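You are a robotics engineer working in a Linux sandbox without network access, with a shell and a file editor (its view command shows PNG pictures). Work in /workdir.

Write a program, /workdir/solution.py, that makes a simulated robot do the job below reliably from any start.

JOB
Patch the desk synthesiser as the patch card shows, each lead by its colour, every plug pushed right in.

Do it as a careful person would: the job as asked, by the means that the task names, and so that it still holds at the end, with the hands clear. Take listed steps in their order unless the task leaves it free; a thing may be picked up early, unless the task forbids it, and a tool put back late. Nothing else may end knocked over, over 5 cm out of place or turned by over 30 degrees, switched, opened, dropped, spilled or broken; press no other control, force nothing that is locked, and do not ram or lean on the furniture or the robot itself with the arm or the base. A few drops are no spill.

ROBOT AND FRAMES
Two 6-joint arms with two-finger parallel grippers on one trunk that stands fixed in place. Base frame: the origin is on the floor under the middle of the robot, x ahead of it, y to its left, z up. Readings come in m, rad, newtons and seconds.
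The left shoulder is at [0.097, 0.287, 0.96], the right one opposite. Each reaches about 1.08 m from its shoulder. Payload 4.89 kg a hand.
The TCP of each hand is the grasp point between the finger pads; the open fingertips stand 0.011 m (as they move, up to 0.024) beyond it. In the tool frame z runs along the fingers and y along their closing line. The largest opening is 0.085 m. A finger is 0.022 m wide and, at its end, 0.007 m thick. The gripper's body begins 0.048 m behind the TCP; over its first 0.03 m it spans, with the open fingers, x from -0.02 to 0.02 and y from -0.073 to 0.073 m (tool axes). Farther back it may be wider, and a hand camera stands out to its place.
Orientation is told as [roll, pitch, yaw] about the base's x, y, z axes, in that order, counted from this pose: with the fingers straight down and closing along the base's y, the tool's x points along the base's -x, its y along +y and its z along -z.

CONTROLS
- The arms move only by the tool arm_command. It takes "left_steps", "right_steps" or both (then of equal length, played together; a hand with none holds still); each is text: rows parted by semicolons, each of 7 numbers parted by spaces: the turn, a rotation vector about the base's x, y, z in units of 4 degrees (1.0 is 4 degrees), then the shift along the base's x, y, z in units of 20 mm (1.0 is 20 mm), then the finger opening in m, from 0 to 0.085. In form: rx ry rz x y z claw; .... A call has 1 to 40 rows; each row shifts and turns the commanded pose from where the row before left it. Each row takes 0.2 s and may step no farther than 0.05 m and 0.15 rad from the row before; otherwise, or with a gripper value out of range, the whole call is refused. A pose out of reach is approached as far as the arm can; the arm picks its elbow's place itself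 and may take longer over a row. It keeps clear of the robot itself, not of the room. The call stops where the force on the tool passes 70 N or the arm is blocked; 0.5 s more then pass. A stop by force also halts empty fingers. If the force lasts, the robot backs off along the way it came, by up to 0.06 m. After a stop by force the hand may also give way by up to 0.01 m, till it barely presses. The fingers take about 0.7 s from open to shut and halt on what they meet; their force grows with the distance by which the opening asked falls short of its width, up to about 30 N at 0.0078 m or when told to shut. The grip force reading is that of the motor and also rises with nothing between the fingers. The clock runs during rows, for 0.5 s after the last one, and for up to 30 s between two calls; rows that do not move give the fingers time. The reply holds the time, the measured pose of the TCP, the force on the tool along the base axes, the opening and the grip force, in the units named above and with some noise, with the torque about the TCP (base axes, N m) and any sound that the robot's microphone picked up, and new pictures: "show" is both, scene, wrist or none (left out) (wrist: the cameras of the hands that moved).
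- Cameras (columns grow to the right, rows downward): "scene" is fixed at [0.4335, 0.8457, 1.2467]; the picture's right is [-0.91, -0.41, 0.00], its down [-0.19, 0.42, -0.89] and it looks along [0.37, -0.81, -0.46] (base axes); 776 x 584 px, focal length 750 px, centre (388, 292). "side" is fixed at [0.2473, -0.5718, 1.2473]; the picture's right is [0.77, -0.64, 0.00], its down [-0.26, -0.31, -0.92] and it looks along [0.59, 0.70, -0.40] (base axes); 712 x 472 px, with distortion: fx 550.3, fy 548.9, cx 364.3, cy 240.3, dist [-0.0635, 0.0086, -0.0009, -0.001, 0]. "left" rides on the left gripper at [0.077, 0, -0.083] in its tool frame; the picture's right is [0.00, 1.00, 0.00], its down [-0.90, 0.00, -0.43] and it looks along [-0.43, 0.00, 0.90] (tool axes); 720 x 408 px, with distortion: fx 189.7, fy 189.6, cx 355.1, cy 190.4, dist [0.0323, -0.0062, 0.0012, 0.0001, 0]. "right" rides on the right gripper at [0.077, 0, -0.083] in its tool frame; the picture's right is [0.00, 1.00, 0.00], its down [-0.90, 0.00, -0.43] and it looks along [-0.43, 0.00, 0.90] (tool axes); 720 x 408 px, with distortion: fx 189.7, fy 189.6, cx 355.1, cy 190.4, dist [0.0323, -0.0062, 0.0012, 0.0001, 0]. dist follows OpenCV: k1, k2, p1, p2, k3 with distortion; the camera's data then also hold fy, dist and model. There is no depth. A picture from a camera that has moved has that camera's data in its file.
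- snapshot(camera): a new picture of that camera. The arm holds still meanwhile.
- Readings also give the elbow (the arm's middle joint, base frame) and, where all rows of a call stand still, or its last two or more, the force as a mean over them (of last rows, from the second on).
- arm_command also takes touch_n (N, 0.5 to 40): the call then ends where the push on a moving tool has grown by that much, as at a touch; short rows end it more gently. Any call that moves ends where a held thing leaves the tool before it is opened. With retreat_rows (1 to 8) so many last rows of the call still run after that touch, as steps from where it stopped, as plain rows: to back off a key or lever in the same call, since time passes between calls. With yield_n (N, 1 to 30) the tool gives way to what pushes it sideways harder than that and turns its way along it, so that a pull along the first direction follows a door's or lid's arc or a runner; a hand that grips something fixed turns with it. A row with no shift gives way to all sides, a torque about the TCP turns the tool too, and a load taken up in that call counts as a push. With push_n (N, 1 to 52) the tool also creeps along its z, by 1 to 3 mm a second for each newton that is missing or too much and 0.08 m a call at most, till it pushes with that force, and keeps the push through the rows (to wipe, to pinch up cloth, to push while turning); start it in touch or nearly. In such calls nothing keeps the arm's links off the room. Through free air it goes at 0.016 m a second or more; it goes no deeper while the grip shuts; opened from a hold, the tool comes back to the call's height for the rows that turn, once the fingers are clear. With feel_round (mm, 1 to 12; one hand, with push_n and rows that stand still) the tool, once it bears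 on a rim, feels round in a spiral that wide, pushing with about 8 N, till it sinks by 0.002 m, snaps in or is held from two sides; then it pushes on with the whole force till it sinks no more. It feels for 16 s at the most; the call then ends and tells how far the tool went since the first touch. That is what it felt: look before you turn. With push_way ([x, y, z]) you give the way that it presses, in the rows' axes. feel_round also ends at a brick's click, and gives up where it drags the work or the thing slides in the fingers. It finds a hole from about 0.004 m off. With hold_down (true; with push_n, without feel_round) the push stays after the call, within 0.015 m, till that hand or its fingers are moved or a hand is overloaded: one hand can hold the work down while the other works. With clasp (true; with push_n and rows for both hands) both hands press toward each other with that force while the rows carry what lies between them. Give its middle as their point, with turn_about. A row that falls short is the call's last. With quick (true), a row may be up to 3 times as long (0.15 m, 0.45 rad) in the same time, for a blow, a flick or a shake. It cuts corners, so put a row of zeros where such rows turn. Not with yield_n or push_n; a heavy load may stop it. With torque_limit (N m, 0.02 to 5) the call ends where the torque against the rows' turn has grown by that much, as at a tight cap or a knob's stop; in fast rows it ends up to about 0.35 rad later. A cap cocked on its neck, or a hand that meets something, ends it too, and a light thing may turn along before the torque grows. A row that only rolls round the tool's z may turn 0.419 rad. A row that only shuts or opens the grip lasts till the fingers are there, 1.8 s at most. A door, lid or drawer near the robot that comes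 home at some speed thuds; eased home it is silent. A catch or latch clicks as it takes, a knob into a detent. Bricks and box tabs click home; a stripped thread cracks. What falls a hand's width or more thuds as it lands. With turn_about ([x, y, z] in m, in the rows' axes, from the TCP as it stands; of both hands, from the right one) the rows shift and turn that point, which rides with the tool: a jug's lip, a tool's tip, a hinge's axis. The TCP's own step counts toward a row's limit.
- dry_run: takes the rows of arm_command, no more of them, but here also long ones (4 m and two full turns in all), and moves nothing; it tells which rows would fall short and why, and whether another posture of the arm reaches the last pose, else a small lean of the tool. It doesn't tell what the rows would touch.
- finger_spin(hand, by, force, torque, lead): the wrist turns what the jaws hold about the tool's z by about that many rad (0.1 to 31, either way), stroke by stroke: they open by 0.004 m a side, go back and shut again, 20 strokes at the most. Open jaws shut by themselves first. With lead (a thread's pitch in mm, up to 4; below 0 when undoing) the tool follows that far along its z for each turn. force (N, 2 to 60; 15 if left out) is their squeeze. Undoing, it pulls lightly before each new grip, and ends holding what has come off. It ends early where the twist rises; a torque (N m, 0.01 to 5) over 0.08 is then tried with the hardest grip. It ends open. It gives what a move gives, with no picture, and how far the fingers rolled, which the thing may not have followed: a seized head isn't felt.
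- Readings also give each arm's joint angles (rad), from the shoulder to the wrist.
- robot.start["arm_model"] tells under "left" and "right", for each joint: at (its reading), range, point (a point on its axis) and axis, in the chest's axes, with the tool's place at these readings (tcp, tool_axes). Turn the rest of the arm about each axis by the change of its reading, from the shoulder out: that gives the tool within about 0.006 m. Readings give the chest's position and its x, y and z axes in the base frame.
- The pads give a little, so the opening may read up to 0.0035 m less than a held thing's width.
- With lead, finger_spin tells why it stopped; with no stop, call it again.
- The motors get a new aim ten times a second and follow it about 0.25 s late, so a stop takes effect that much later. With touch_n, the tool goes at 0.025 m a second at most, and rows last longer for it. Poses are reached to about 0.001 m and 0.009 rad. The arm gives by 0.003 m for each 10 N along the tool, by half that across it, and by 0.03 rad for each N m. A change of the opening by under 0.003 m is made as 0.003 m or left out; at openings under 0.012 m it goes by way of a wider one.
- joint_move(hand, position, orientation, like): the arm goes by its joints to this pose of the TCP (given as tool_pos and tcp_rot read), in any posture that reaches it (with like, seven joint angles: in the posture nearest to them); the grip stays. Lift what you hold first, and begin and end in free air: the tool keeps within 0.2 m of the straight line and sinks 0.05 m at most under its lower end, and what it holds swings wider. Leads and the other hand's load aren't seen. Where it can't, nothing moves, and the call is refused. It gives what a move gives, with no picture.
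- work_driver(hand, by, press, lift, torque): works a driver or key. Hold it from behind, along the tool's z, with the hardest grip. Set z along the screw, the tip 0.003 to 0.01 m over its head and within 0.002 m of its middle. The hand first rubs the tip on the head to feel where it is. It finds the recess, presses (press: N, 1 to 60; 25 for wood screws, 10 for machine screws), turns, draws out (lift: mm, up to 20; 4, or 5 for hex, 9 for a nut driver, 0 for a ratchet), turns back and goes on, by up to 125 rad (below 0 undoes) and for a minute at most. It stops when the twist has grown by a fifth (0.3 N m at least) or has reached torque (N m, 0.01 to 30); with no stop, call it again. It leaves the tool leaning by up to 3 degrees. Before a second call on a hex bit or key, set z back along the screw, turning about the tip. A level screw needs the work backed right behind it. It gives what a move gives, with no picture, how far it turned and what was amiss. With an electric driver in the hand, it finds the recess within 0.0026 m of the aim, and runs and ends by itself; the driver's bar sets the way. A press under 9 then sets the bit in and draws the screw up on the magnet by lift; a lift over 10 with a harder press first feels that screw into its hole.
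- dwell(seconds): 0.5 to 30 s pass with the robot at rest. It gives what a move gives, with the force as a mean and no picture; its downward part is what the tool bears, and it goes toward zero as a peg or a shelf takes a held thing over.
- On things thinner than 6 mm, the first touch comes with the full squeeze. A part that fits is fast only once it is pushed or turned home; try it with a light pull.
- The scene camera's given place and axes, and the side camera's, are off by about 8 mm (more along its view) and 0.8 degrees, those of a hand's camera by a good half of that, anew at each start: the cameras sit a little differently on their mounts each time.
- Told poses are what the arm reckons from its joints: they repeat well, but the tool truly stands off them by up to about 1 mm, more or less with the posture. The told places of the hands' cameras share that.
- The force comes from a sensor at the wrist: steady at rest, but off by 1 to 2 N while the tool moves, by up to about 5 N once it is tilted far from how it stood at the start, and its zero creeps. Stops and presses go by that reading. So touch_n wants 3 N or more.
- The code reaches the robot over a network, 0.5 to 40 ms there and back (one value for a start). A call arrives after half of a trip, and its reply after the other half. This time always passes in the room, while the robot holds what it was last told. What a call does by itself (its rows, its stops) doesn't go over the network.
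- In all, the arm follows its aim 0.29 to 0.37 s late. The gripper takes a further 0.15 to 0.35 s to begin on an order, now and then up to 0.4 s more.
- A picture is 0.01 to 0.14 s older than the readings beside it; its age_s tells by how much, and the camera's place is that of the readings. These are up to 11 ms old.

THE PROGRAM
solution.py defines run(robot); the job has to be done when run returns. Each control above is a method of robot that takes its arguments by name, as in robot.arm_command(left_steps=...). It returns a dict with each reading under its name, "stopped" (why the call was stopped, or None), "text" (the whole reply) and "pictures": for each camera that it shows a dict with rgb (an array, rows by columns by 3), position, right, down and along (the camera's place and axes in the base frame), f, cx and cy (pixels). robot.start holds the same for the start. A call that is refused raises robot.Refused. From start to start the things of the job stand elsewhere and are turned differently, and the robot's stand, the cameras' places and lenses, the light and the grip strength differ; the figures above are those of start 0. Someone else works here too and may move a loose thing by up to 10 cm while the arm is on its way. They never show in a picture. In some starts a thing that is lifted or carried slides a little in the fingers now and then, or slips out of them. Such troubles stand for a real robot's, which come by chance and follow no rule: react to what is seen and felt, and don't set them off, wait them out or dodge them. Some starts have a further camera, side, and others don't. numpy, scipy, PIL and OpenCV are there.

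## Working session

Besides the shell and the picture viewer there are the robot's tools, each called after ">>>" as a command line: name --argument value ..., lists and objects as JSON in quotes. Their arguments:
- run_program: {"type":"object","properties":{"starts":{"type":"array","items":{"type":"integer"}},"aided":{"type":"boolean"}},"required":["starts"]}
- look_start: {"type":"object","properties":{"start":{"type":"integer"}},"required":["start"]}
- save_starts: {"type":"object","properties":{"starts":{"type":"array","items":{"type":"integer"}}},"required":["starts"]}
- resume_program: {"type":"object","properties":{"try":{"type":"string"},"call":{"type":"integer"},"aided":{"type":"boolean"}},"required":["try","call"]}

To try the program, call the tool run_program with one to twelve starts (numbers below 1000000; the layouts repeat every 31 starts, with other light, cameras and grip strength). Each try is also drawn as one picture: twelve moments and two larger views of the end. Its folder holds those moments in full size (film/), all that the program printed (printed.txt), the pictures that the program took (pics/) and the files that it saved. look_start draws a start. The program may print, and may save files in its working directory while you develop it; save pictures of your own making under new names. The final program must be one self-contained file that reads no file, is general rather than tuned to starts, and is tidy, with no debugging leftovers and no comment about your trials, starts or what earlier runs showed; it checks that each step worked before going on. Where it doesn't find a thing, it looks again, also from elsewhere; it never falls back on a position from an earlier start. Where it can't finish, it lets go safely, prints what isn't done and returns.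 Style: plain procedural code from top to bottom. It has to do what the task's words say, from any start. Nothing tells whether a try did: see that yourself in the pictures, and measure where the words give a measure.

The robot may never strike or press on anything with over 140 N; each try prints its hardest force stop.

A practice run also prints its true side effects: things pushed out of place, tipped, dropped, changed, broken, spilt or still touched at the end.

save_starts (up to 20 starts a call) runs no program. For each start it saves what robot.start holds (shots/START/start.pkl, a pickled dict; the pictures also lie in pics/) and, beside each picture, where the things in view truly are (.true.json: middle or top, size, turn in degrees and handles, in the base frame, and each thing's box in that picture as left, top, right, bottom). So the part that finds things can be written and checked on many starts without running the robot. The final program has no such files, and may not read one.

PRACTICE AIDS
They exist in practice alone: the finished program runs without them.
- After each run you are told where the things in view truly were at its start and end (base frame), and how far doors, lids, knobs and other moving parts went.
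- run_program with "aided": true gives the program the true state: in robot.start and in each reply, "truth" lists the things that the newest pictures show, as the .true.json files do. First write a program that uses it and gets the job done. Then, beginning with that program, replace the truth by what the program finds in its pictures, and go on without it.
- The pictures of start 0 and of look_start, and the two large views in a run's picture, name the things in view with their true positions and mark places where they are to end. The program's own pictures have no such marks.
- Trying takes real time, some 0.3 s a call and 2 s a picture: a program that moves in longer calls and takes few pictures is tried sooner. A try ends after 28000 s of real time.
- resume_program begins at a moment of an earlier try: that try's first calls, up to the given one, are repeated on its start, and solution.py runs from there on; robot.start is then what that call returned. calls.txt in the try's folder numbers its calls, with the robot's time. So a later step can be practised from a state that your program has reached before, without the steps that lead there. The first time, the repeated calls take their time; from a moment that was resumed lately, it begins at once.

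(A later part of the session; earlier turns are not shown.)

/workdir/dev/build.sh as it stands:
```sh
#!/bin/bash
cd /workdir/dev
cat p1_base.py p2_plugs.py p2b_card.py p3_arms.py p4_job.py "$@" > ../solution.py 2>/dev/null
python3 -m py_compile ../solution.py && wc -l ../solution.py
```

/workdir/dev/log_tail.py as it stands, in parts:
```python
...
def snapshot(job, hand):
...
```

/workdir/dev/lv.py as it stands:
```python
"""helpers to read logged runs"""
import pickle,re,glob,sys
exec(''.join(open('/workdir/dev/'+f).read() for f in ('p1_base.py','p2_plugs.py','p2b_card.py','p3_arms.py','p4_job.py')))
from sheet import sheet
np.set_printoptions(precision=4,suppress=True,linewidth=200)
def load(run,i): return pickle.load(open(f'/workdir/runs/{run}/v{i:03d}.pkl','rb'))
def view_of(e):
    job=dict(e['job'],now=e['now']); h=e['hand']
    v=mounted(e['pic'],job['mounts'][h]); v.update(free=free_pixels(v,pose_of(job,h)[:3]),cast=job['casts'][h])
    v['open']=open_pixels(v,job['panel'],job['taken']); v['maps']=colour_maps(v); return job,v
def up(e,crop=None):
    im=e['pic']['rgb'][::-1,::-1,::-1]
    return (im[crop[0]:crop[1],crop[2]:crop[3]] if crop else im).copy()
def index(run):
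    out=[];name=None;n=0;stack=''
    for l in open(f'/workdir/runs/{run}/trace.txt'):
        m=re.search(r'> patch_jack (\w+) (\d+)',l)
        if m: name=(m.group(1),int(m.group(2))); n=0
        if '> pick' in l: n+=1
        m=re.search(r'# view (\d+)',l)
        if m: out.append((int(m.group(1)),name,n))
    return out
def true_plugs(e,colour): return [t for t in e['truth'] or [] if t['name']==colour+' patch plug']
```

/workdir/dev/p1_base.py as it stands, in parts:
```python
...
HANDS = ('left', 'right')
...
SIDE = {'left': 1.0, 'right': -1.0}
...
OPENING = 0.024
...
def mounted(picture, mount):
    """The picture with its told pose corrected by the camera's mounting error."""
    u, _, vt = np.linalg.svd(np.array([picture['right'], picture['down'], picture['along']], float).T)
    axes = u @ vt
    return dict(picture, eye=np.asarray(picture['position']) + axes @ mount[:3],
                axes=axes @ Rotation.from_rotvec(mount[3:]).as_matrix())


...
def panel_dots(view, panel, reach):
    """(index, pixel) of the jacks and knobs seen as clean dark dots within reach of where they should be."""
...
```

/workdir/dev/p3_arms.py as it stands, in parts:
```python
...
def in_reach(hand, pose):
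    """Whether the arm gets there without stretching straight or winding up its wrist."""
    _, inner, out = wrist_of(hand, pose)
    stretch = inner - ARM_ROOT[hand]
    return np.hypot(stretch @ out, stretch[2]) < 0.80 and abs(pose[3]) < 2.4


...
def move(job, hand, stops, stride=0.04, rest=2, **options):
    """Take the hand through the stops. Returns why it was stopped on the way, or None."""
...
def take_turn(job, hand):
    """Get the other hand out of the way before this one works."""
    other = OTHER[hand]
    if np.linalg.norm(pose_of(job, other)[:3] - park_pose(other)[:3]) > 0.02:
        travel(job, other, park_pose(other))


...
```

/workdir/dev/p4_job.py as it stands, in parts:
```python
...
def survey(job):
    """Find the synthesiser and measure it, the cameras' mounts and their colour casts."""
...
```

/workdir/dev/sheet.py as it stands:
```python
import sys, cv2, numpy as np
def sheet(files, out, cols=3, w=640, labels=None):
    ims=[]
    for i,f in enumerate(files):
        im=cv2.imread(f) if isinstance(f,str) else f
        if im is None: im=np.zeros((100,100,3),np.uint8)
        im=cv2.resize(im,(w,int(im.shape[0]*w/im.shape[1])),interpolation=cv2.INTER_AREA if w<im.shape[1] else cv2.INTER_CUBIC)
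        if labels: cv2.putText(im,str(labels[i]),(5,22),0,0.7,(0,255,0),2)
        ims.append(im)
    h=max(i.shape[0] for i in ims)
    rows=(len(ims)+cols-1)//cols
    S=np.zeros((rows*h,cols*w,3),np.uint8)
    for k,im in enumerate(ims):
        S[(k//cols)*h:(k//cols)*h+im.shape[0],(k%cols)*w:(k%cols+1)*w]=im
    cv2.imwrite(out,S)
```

>>> run_program --starts '[0]' --aided true

```text
start 0: the program ran to its end; ended at 694 s after 351 calls; force stops 0; side effects: none; picture: runs/010_start0/film.png
truly, at the start (base frame, m): yellow patch lead middle [0.757, 0.377, 0.747]; yellow patch plug middle [0.888, 0.388, 0.75], turned -92.0 degrees; yellow patch plug middle [0.887, 0.356, 0.75], turned -92.0 degrees; green patch lead middle [0.761, -0.264, 0.747]; green patch plug middle [0.892, -0.267, 0.75], turned -98.0 degrees; green patch plug middle [0.888, -0.298, 0.75], turned -98.0 degrees; red patch lead middle [0.76, 0.439, 0.747]; red patch plug middle [0.89, 0.45, 0.75], turned -92.0 degrees; red patch plug middle [0.889, 0.418, 0.75], turned -92.0 degrees; blue patch lead middle [0.755, 0.315, 0.747]; blue patch plug middle [0.885, 0.325, 0.75], turned -92.0 degrees; blue patch plug middle [0.884, 0.295, 0.75], turned -92.0 degrees; white patch lead middle [0.773, -0.181, 0.747]; white patch plug middle [0.904, -0.184, 0.75], turned -98.0 degrees; white patch plug middle [0.9, -0.215, 0.75], turned -98.0 degrees; left lead tray middle [0.783, 0.376, 0.745], turned -92.0 degrees
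truly, at the end (base frame, m): yellow patch lead middle [0.679, 0.116, 0.756]; yellow patch plug middle [0.791, 0.155, 0.78], turned -83.0 degrees; yellow patch plug middle [0.799, 0.075, 0.78], turned 98.0 degrees; green patch lead middle [0.686, 0.114, 0.761]; green patch plug middle [0.785, 0.209, 0.78], turned 97.0 degrees; green patch plug middle [0.802, 0.048, 0.78], turned -84.0 degrees; red patch lead middle [0.701, 0.063, 0.768]; red patch plug middle [0.787, 0.182, 0.78], turned -83.0 degrees; red patch plug middle [0.812, -0.032, 0.78], turned 96.0 degrees; blue patch lead middle [0.701, 0.024, 0.763]; blue patch plug middle [0.794, 0.129, 0.78], turned -83.0 degrees; blue patch plug middle [0.816, -0.059, 0.78], turned -83.0 degrees; white patch lead middle [0.68, 0.049, 0.764]; white patch plug middle [0.796, 0.102, 0.78], turned -85.0 degrees; white patch plug middle [0.806, 0.021, 0.78], turned -84.0 degrees; empty can middle [0.445, -0.61, 0.957], turned 180.0 degrees
fails 0 real 1569
```

```bash
cd /workdir; python3 dev/tr.py 010_start0; cp -r dev /workdir/dev_backup_010
```

```text
== 010_start0
blue 3 c21 t27 r33: o P(y-0.0 l0.21 r0.00 w24) roll-0.00 [-22.4:7 -18.0:19 -15.5:19S -15.4:6]
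blue 10 c51 t88 r154: o P(y-0.0 l0.03 r-0.28 w18) LD o P(y0.4 l0.21 r0.00 w24) roll-0.20 [-24.8:4x -20.5:23 -16.8:18S -16.7:9]
white 7 c95 t173 r338: o P(y-0.1 l0.21 r0.00 w24) roll0.000 [-27.9:2x -19.5:2F -19.6:4 -18.2:21 -15.7:19 -14.0:18S -14.1:7]
white 4 c128 t240 r496: o P(y-0.3 l0.21 r0.00 w24) roll0.000 [-21.8:5 -15.9:13S -16.0:4]
yellow 2 c156 t297 r621: o P(y-0.0 l0.21 r0.00 w24) roll-0.00 [-24.1:5x -20.0:21 -15.7:16S -15.7:7]
yellow 5 c186 t359 r754: o P(y0.4 l0.21 r0.00 w24) roll-0.10 [-22.3:6 -16.7:14S -16.7:7]
green 6 c214 t415 r885: o P(y-0.1 l0.21 r0.00 w24) roll0.000 [-25.6:2x -19.1:21 -17.1:21 -15.2:22 -12.2:19 -10.9:22S -10.9:7]
green 0 c247 t482 r1046: o P(y-0.7 l0.21 r0.00 w24) roll0.100 [-22.3:6 -15.6:12S -15.6:8]
red 1 c275 t541 r1203: o P(y-0.0 l0.03 r0.28 w18) LD o P(y0.1 l0.21 r0.00 w24) roll-0.10 [-22.7:6 -15.6:13S -15.7:8]
red 9 c319 t627 r1384: o P(y0.6 l0.21 r0.00 w24) roll-0.00 [-22.8:5 -16.3:15S -16.3:6]
```

View /workdir/runs/010_start0/film.png

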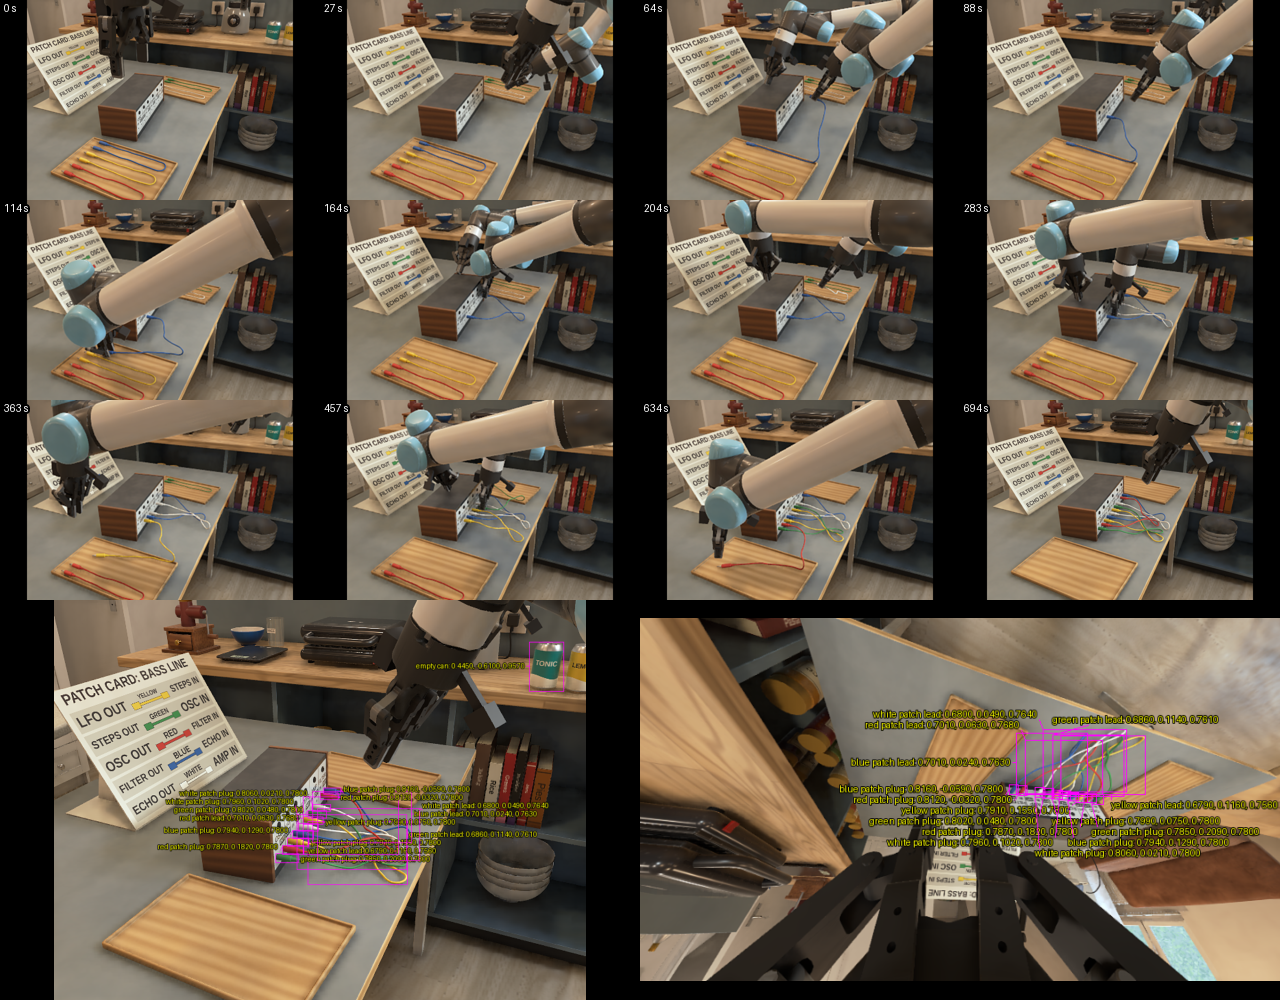

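```bash
cd /workdir/dev; cat > card_probe.py <<'E'

def _run(robot):
    job = {'robot': robot, 'now': robot.start, 'claw': {hand: OPENING for hand in HANDS}, 'heard': '', 'taken': {}, 'last_seen': {}}
    print(survey(job), job['panel'].round(3))
    for hand in HANDS[::-1]:
        take_turn(job, hand)
        job['claw'][hand] = 0.085
        for side, x, z, lean in ((0.03, 0.10, 1.05, 0.75), (0.10, 0.04, 1.08, 0.85)):
            pose = np.r_[job['panel'][0] + x, job['panel'][1] + SIDE[hand] * side, z, -SIDE[hand] * side * 3, lean, 0]
            while not in_reach(hand, pose):
                pose[0] -= 0.01
            move(job, hand, [pose])
            snapshot(job, hand)
        job['claw'][hand] = OPENING
E
./build.sh log_tail.py card_probe.py
```

```text
1089 ../solution.py
```

>>> run_program --starts '[32,36,39,43,47,54]'

```text
start 32: the program ran to its end; ended at 39 s after 30 calls; force stops 0; side effects: none; picture: runs/011_start32/film.png
truly, at the start (base frame, m): yellow patch lead middle [0.743, 0.257, 0.747]; yellow patch plug middle [0.873, 0.275, 0.75], turned -89.0 degrees; yellow patch plug middle [0.873, 0.244, 0.75], turned -89.0 degrees; green patch lead middle [0.731, -0.375, 0.747]; green patch plug middle [0.861, -0.356, 0.75], turned -88.0 degrees; green patch plug middle [0.862, -0.387, 0.75], turned -88.0 degrees; red patch lead middle [0.742, 0.319, 0.747]; red patch plug middle [0.872, 0.337, 0.75], turned -89.0 degrees; red patch plug middle [0.872, 0.306, 0.75], turned -89.0 degrees; blue patch lead middle [0.744, 0.195, 0.747]; blue patch plug middle [0.874, 0.213, 0.75], turned -89.0 degrees; blue patch plug middle [0.874, 0.182, 0.75], turned -89.0 degrees; white patch lead middle [0.728, -0.291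, 0.747]; white patch plug middle [0.858, -0.272, 0.75], turned -88.0 degrees; white patch plug middle [0.859, -0.303, 0.75], turned -88.0 degrees; right lead tray middle [0.756, -0.332, 0.745], turned -88.0 degrees
truly, at the end (base frame, m): yellow patch lead middle [0.743, 0.257, 0.747]; yellow patch plug middle [0.873, 0.275, 0.75], turned -89.0 degrees; yellow patch plug middle [0.873, 0.244, 0.75], turned -89.0 degrees; green patch lead middle [0.731, -0.375, 0.747]; green patch plug middle [0.861, -0.356, 0.75], turned -88.0 degrees; green patch plug middle [0.862, -0.387, 0.75], turned -88.0 degrees; red patch lead middle [0.742, 0.319, 0.747]; red patch plug middle [0.872, 0.337, 0.75], turned -89.0 degrees; red patch plug middle [0.872, 0.306, 0.75], turned -89.0 degrees; blue patch lead middle [0.744, 0.195, 0.747]; blue patch plug middle [0.874, 0.213, 0.75], turned -89.0 degrees; blue patch plug middle [0.874, 0.182, 0.75], turned -89.0 degrees; white patch lead middle [0.728, -0.291, 0.747]; white patch plug middle [0.858, -0.272, 0.75], turned -88.0 degrees; white patch plug middle [0.859, -0.303, 0.75], turned -88.0 degrees; desk synthesiser middle [0.901, -0.034, 0.799], turned -105.0 degrees
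True [ 0.84  -0.016  0.78  -0.262]
fails 0 real 54

start 36: the program ran to its end; ended at 38 s after 30 calls; force stops 0; side effects: none; picture: runs/011_start36/film.png
truly, at the start (base frame, m): yellow patch lead middle [0.802, 0.363, 0.747]; yellow patch plug middle [0.93, 0.389, 0.75], turned -85.0 degrees; yellow patch plug middle [0.933, 0.358, 0.75], turned -85.0 degrees; green patch lead middle [0.748, -0.267, 0.747]; green patch plug middle [0.879, -0.267, 0.75], turned -97.0 degrees; green patch plug middle [0.876, -0.298, 0.75], turned -97.0 degrees; red patch lead middle [0.796, 0.424, 0.747]; red patch plug middle [0.925, 0.451, 0.75], turned -85.0 degrees; red patch plug middle [0.927, 0.42, 0.75], turned -85.0 degrees; blue patch lead middle [0.807, 0.301, 0.747]; blue patch plug middle [0.935, 0.327, 0.75], turned -85.0 degrees; blue patch plug middle [0.938, 0.297, 0.75], turned -85.0 degrees; white patch lead middle [0.758, -0.184, 0.747]; white patch plug middle [0.889, -0.184, 0.75], turned -97.0 degrees; white patch plug middle [0.886, -0.215, 0.75], turned -97.0 degrees; right lead tray middle [0.779, -0.229, 0.745], turned -97.0 degrees
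truly, at the end (base frame, m): yellow patch lead middle [0.802, 0.363, 0.747]; yellow patch plug middle [0.93, 0.389, 0.75], turned -85.0 degrees; yellow patch plug middle [0.933, 0.358, 0.75], turned -85.0 degrees; green patch lead middle [0.748, -0.267, 0.747]; green patch plug middle [0.879, -0.267, 0.75], turned -97.0 degrees; green patch plug middle [0.876, -0.298, 0.75], turned -97.0 degrees; red patch lead middle [0.796, 0.424, 0.747]; red patch plug middle [0.925, 0.451, 0.75], turned -85.0 degrees; red patch plug middle [0.927, 0.42, 0.75], turned -85.0 degrees; blue patch lead middle [0.807, 0.301, 0.747]; blue patch plug middle [0.935, 0.327, 0.75], turned -85.0 degrees; blue patch plug middle [0.938, 0.297, 0.75], turned -85.0 degrees; white patch lead middle [0.758, -0.184, 0.747]; white patch plug middle [0.889, -0.184, 0.75], turned -97.0 degrees; white patch plug middle [0.886, -0.215, 0.75], turned -97.0 degrees; desk synthesiser middle [0.877, 0.071, 0.799], turned -103.0 degrees
True [ 0.816  0.085  0.781 -0.222]
fails 0 real 60

start 39: the program ran to its end; ended at 41 s after 30 calls; force stops 0; side effects: none; picture: runs/011_start39/film.png
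truly, at the start (base frame, m): yellow patch lead middle [0.807, 0.289, 0.747]; yellow patch plug middle [0.938, 0.287, 0.75], turned -98.0 degrees; yellow patch plug middle [0.934, 0.257, 0.75], turned -98.0 degrees; green patch lead middle [0.801, -0.398, 0.747]; green patch plug middle [0.928, -0.365, 0.75], turned -82.0 degrees; green patch plug middle [0.933, -0.395, 0.75], turned -82.0 degrees; red patch lead middle [0.815, 0.351, 0.747]; red patch plug middle [0.946, 0.349, 0.75], turned -98.0 degrees; red patch plug middle [0.942, 0.318, 0.75], turned -98.0 degrees; blue patch lead middle [0.798, 0.228, 0.747]; blue patch plug middle [0.93, 0.226, 0.75], turned -98.0 degrees; blue patch plug middle [0.926, 0.195, 0.75], turned -98.0 degrees; white patch lead middle [0.789, -0.315, 0.747]; white patch plug middle [0.916, -0.281, 0.75], turned -82.0 degrees; white patch plug middle [0.921, -0.312, 0.75], turned -82.0 degrees; empty can middle [0.41, -0.71, 0.957], turned 180.0 degrees
truly, at the end (base frame, m): yellow patch lead middle [0.807, 0.289, 0.747]; yellow patch plug middle [0.938, 0.287, 0.75], turned -98.0 degrees; yellow patch plug middle [0.934, 0.257, 0.75], turned -98.0 degrees; green patch lead middle [0.801, -0.398, 0.747]; green patch plug middle [0.928, -0.365, 0.75], turned -82.0 degrees; green patch plug middle [0.933, -0.395, 0.75], turned -82.0 degrees; red patch lead middle [0.815, 0.351, 0.747]; red patch plug middle [0.946, 0.349, 0.75], turned -98.0 degrees; red patch plug middle [0.942, 0.318, 0.75], turned -98.0 degrees; blue patch lead middle [0.798, 0.228, 0.747]; blue patch plug middle [0.93, 0.226, 0.75], turned -98.0 degrees; white patch lead middle [0.789, -0.315, 0.747]; white patch plug middle [0.916, -0.281, 0.75],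 turned -82.0 degrees; white patch plug middle [0.921, -0.312, 0.75], turned -82.0 degrees; desk synthesiser middle [0.921, -0.027, 0.799], turned -97.0 degrees; right lead tray middle [0.822, -0.353, 0.745], turned -82.0 degrees
True [ 0.858 -0.019  0.78  -0.124]
fails 0 real 61

start 43: the program ran to its end; ended at 40 s after 30 calls; force stops 0; side effects: none; picture: runs/011_start43/film.png
truly, at the start (base frame, m): yellow patch lead middle [0.746, 0.328, 0.747]; yellow patch plug middle [0.877, 0.325, 0.75], turned -98.0 degrees; yellow patch plug middle [0.873, 0.295, 0.75], turned -98.0 degrees; green patch lead middle [0.77, -0.352, 0.747]; green patch plug middle [0.894, -0.308, 0.75], turned -77.0 degrees; green patch plug middle [0.901, -0.339, 0.75], turned -77.0 degrees; red patch lead middle [0.755, 0.39, 0.747]; red patch plug middle [0.886, 0.387, 0.75], turned -98.0 degrees; red patch plug middle [0.882, 0.356, 0.75], turned -98.0 degrees; blue patch lead middle [0.738, 0.267, 0.747]; blue patch plug middle [0.869, 0.264, 0.75], turned -98.0 degrees; blue patch plug middle [0.864, 0.233, 0.75], turned -98.0 degrees; white patch lead middle [0.751, -0.271, 0.747]; white patch plug middle [0.875, -0.227, 0.75], turned -77.0 degrees; white patch plug middle [0.882, -0.257, 0.75], turned -77.0 degrees; left lead tray middle [0.772, 0.325, 0.745], turned -98.0 degrees
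truly, at the end (base frame, m): yellow patch lead middle [0.746, 0.328, 0.747]; yellow patch plug middle [0.877, 0.325, 0.75], turned -98.0 degrees; yellow patch plug middle [0.873, 0.295, 0.75], turned -98.0 degrees; green patch lead middle [0.77, -0.352, 0.747]; green patch plug middle [0.894, -0.308, 0.75], turned -77.0 degrees; green patch plug middle [0.901, -0.339, 0.75], turned -77.0 degrees; red patch lead middle [0.755, 0.39, 0.747]; red patch plug middle [0.886, 0.387, 0.75], turned -98.0 degrees; red patch plug middle [0.882, 0.356, 0.75], turned -98.0 degrees; blue patch lead middle [0.738, 0.267, 0.747]; blue patch plug middle [0.869, 0.264, 0.75], turned -98.0 degrees; blue patch plug middle [0.864, 0.233, 0.75], turned -98.0 degrees; white patch lead middle [0.751, -0.271, 0.747]; white patch plug middle [0.875, -0.227, 0.75], turned -77.0 degrees; white patch plug middle [0.882, -0.257, 0.75], turned -77.0 degrees; desk synthesiser middle [0.873, 0.002, 0.799], turned -86.0 degrees
True [ 0.809 -0.003  0.78   0.078]
fails 0 real 59

start 47: the program ran to its end; ended at 99 s after 74 calls; force stops 0; side effects: none; picture: runs/011_start47/film.png
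truly, at the start (base frame, m): yellow patch lead middle [0.77, 0.324, 0.747]; yellow patch plug middle [0.9, 0.342, 0.75], turned -89.0 degrees; yellow patch plug middle [0.901, 0.311, 0.75], turned -89.0 degrees; green patch lead middle [0.747, -0.331, 0.747]; green patch plug middle [0.877, -0.308, 0.75], turned -87.0 degrees; green patch plug middle [0.878, -0.339, 0.75], turned -87.0 degrees; red patch lead middle [0.77, 0.386, 0.747]; red patch plug middle [0.899, 0.404, 0.75], turned -89.0 degrees; red patch plug middle [0.9, 0.373, 0.75], turned -89.0 degrees; blue patch lead middle [0.771, 0.263, 0.747]; blue patch plug middle [0.901, 0.28, 0.75], turned -89.0 degrees; blue patch plug middle [0.902, 0.249, 0.75], turned -89.0 degrees; white patch lead middle [0.743, -0.247, 0.747]; white patch plug middle [0.872, -0.225, 0.75], turned -87.0 degrees; white patch plug middle [0.874, -0.256, 0.75], turned -87.0 degrees; right lead tray middle [0.771, -0.288, 0.745], turned -87.0 degrees
truly, at the end (base frame, m): yellow patch lead middle [0.77, 0.324, 0.747]; yellow patch plug middle [0.9, 0.342, 0.75], turned -89.0 degrees; yellow patch plug middle [0.901, 0.311, 0.75], turned -89.0 degrees; green patch lead middle [0.747, -0.331, 0.747]; green patch plug middle [0.877, -0.308, 0.75], turned -87.0 degrees; green patch plug middle [0.878, -0.339, 0.75], turned -87.0 degrees; red patch lead middle [0.77, 0.386, 0.747]; red patch plug middle [0.899, 0.404, 0.75], turned -89.0 degrees; red patch plug middle [0.9, 0.373, 0.75], turned -89.0 degrees; blue patch lead middle [0.771, 0.263, 0.747]; blue patch plug middle [0.901, 0.28, 0.75], turned -89.0 degrees; blue patch plug middle [0.902, 0.249, 0.75], turned -89.0 degrees; white patch lead middle [0.743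, -0.247, 0.747]; white patch plug middle [0.872, -0.225, 0.75], turned -87.0 degrees; white patch plug middle [0.874, -0.256, 0.75], turned -87.0 degrees; desk synthesiser middle [0.864, 0.025, 0.799], turned -95.0 degrees
False [ 0.801  0.03   0.781 -0.08 ]
fails 0 real 126

start 54: the program ran to its end; ended at 40 s after 30 calls; force stops 0; side effects: none; picture: runs/011_start54/film.png
truly, at the start (base frame, m): yellow patch lead middle [0.78, 0.308, 0.747]; yellow patch plug middle [0.91, 0.328, 0.75], turned -88.0 degrees; yellow patch plug middle [0.911, 0.297, 0.75], turned -88.0 degrees; green patch lead middle [0.754, -0.338, 0.747]; green patch plug middle [0.879, -0.299, 0.75], turned -79.0 degrees; green patch plug middle [0.885, -0.33, 0.75], turned -79.0 degrees; red patch lead middle [0.778, 0.37, 0.747]; red patch plug middle [0.908, 0.39, 0.75], turned -88.0 degrees; red patch plug middle [0.909, 0.359, 0.75], turned -88.0 degrees; blue patch lead middle [0.782, 0.247, 0.747]; blue patch plug middle [0.912, 0.266, 0.75], turned -88.0 degrees; blue patch plug middle [0.913, 0.235, 0.75], turned -88.0 degrees; white patch lead middle [0.738, -0.256, 0.747]; white patch plug middle [0.864, -0.216, 0.75], turned -79.0 degrees; white patch plug middle [0.869, -0.247, 0.75], turned -79.0 degrees; left lead tray middle [0.807, 0.309, 0.745], turned -88.0 degrees
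truly, at the end (base frame, m): yellow patch lead middle [0.78, 0.308, 0.747]; yellow patch plug middle [0.91, 0.328, 0.75], turned -88.0 degrees; green patch lead middle [0.754, -0.338, 0.747]; green patch plug middle [0.879, -0.299, 0.75], turned -79.0 degrees; green patch plug middle [0.885, -0.33, 0.75], turned -79.0 degrees; red patch lead middle [0.778, 0.37, 0.747]; red patch plug middle [0.908, 0.39, 0.75], turned -88.0 degrees; red patch plug middle [0.909, 0.359, 0.75], turned -88.0 degrees; blue patch lead middle [0.782, 0.247, 0.747]; white patch lead middle [0.738, -0.256, 0.747]; white patch plug middle [0.864, -0.216, 0.75], turned -79.0 degrees; white patch plug middle [0.869, -0.247, 0.75], turned -79.0 degrees; desk synthesiser middle [0.898, 0.019, 0.799], turned -64.0 degrees; right lead tray middle [0.772, -0.292, 0.745], turned -79.0 degrees; empty can middle [0.445, -0.66, 0.957], turned 180.0 degrees; left lead tray middle [0.807, 0.309, 0.745], turned -88.0 degrees
True [ 0.841 -0.009  0.781  0.45 ]
fails 0 real 59
```

```bash
cd /workdir/dev; cat > t8.py <<'E'
from lv import *
ims=[];lab=[]
for s in (32,36,39,43,47,54):
    run=f'011_start{s}'; n=len(glob.glob(f'/workdir/runs/{run}/v*.pkl'))
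    for i in range(n-4,n): ims.append(up(load(run,i),(40,408,120,600))); lab.append(s)
sheet(ims,'../view/a.png',cols=4,w=480,labels=lab)
run='011_start47'
J=load(run,30)['job']
for i in range(2,10):
    e=load(run,i); v=mounted(e['pic'],J['mounts'][e['hand']]); print(i,len(panel_dots(v,J['panel'],0.004)),end='; ')
print(J['mounts'])
sheet([up(load(run,i),(100,340,180,540)) for i in range(2,10)],'../view/b.png',cols=4,w=480)
E
python3 t8.py
```

```text
2 0; 3 0; 4 0; 5 0; 6 11; 7 16; 8 11; 9 17; {'left': array([ 0.0028,  0.0007, -0.001 , -0.0008,  0.0019, -0.0007]), 'right': array([-0.0029, -0.0014,  0.0033, -0.0033, -0.0037,  0.001 ])}
```

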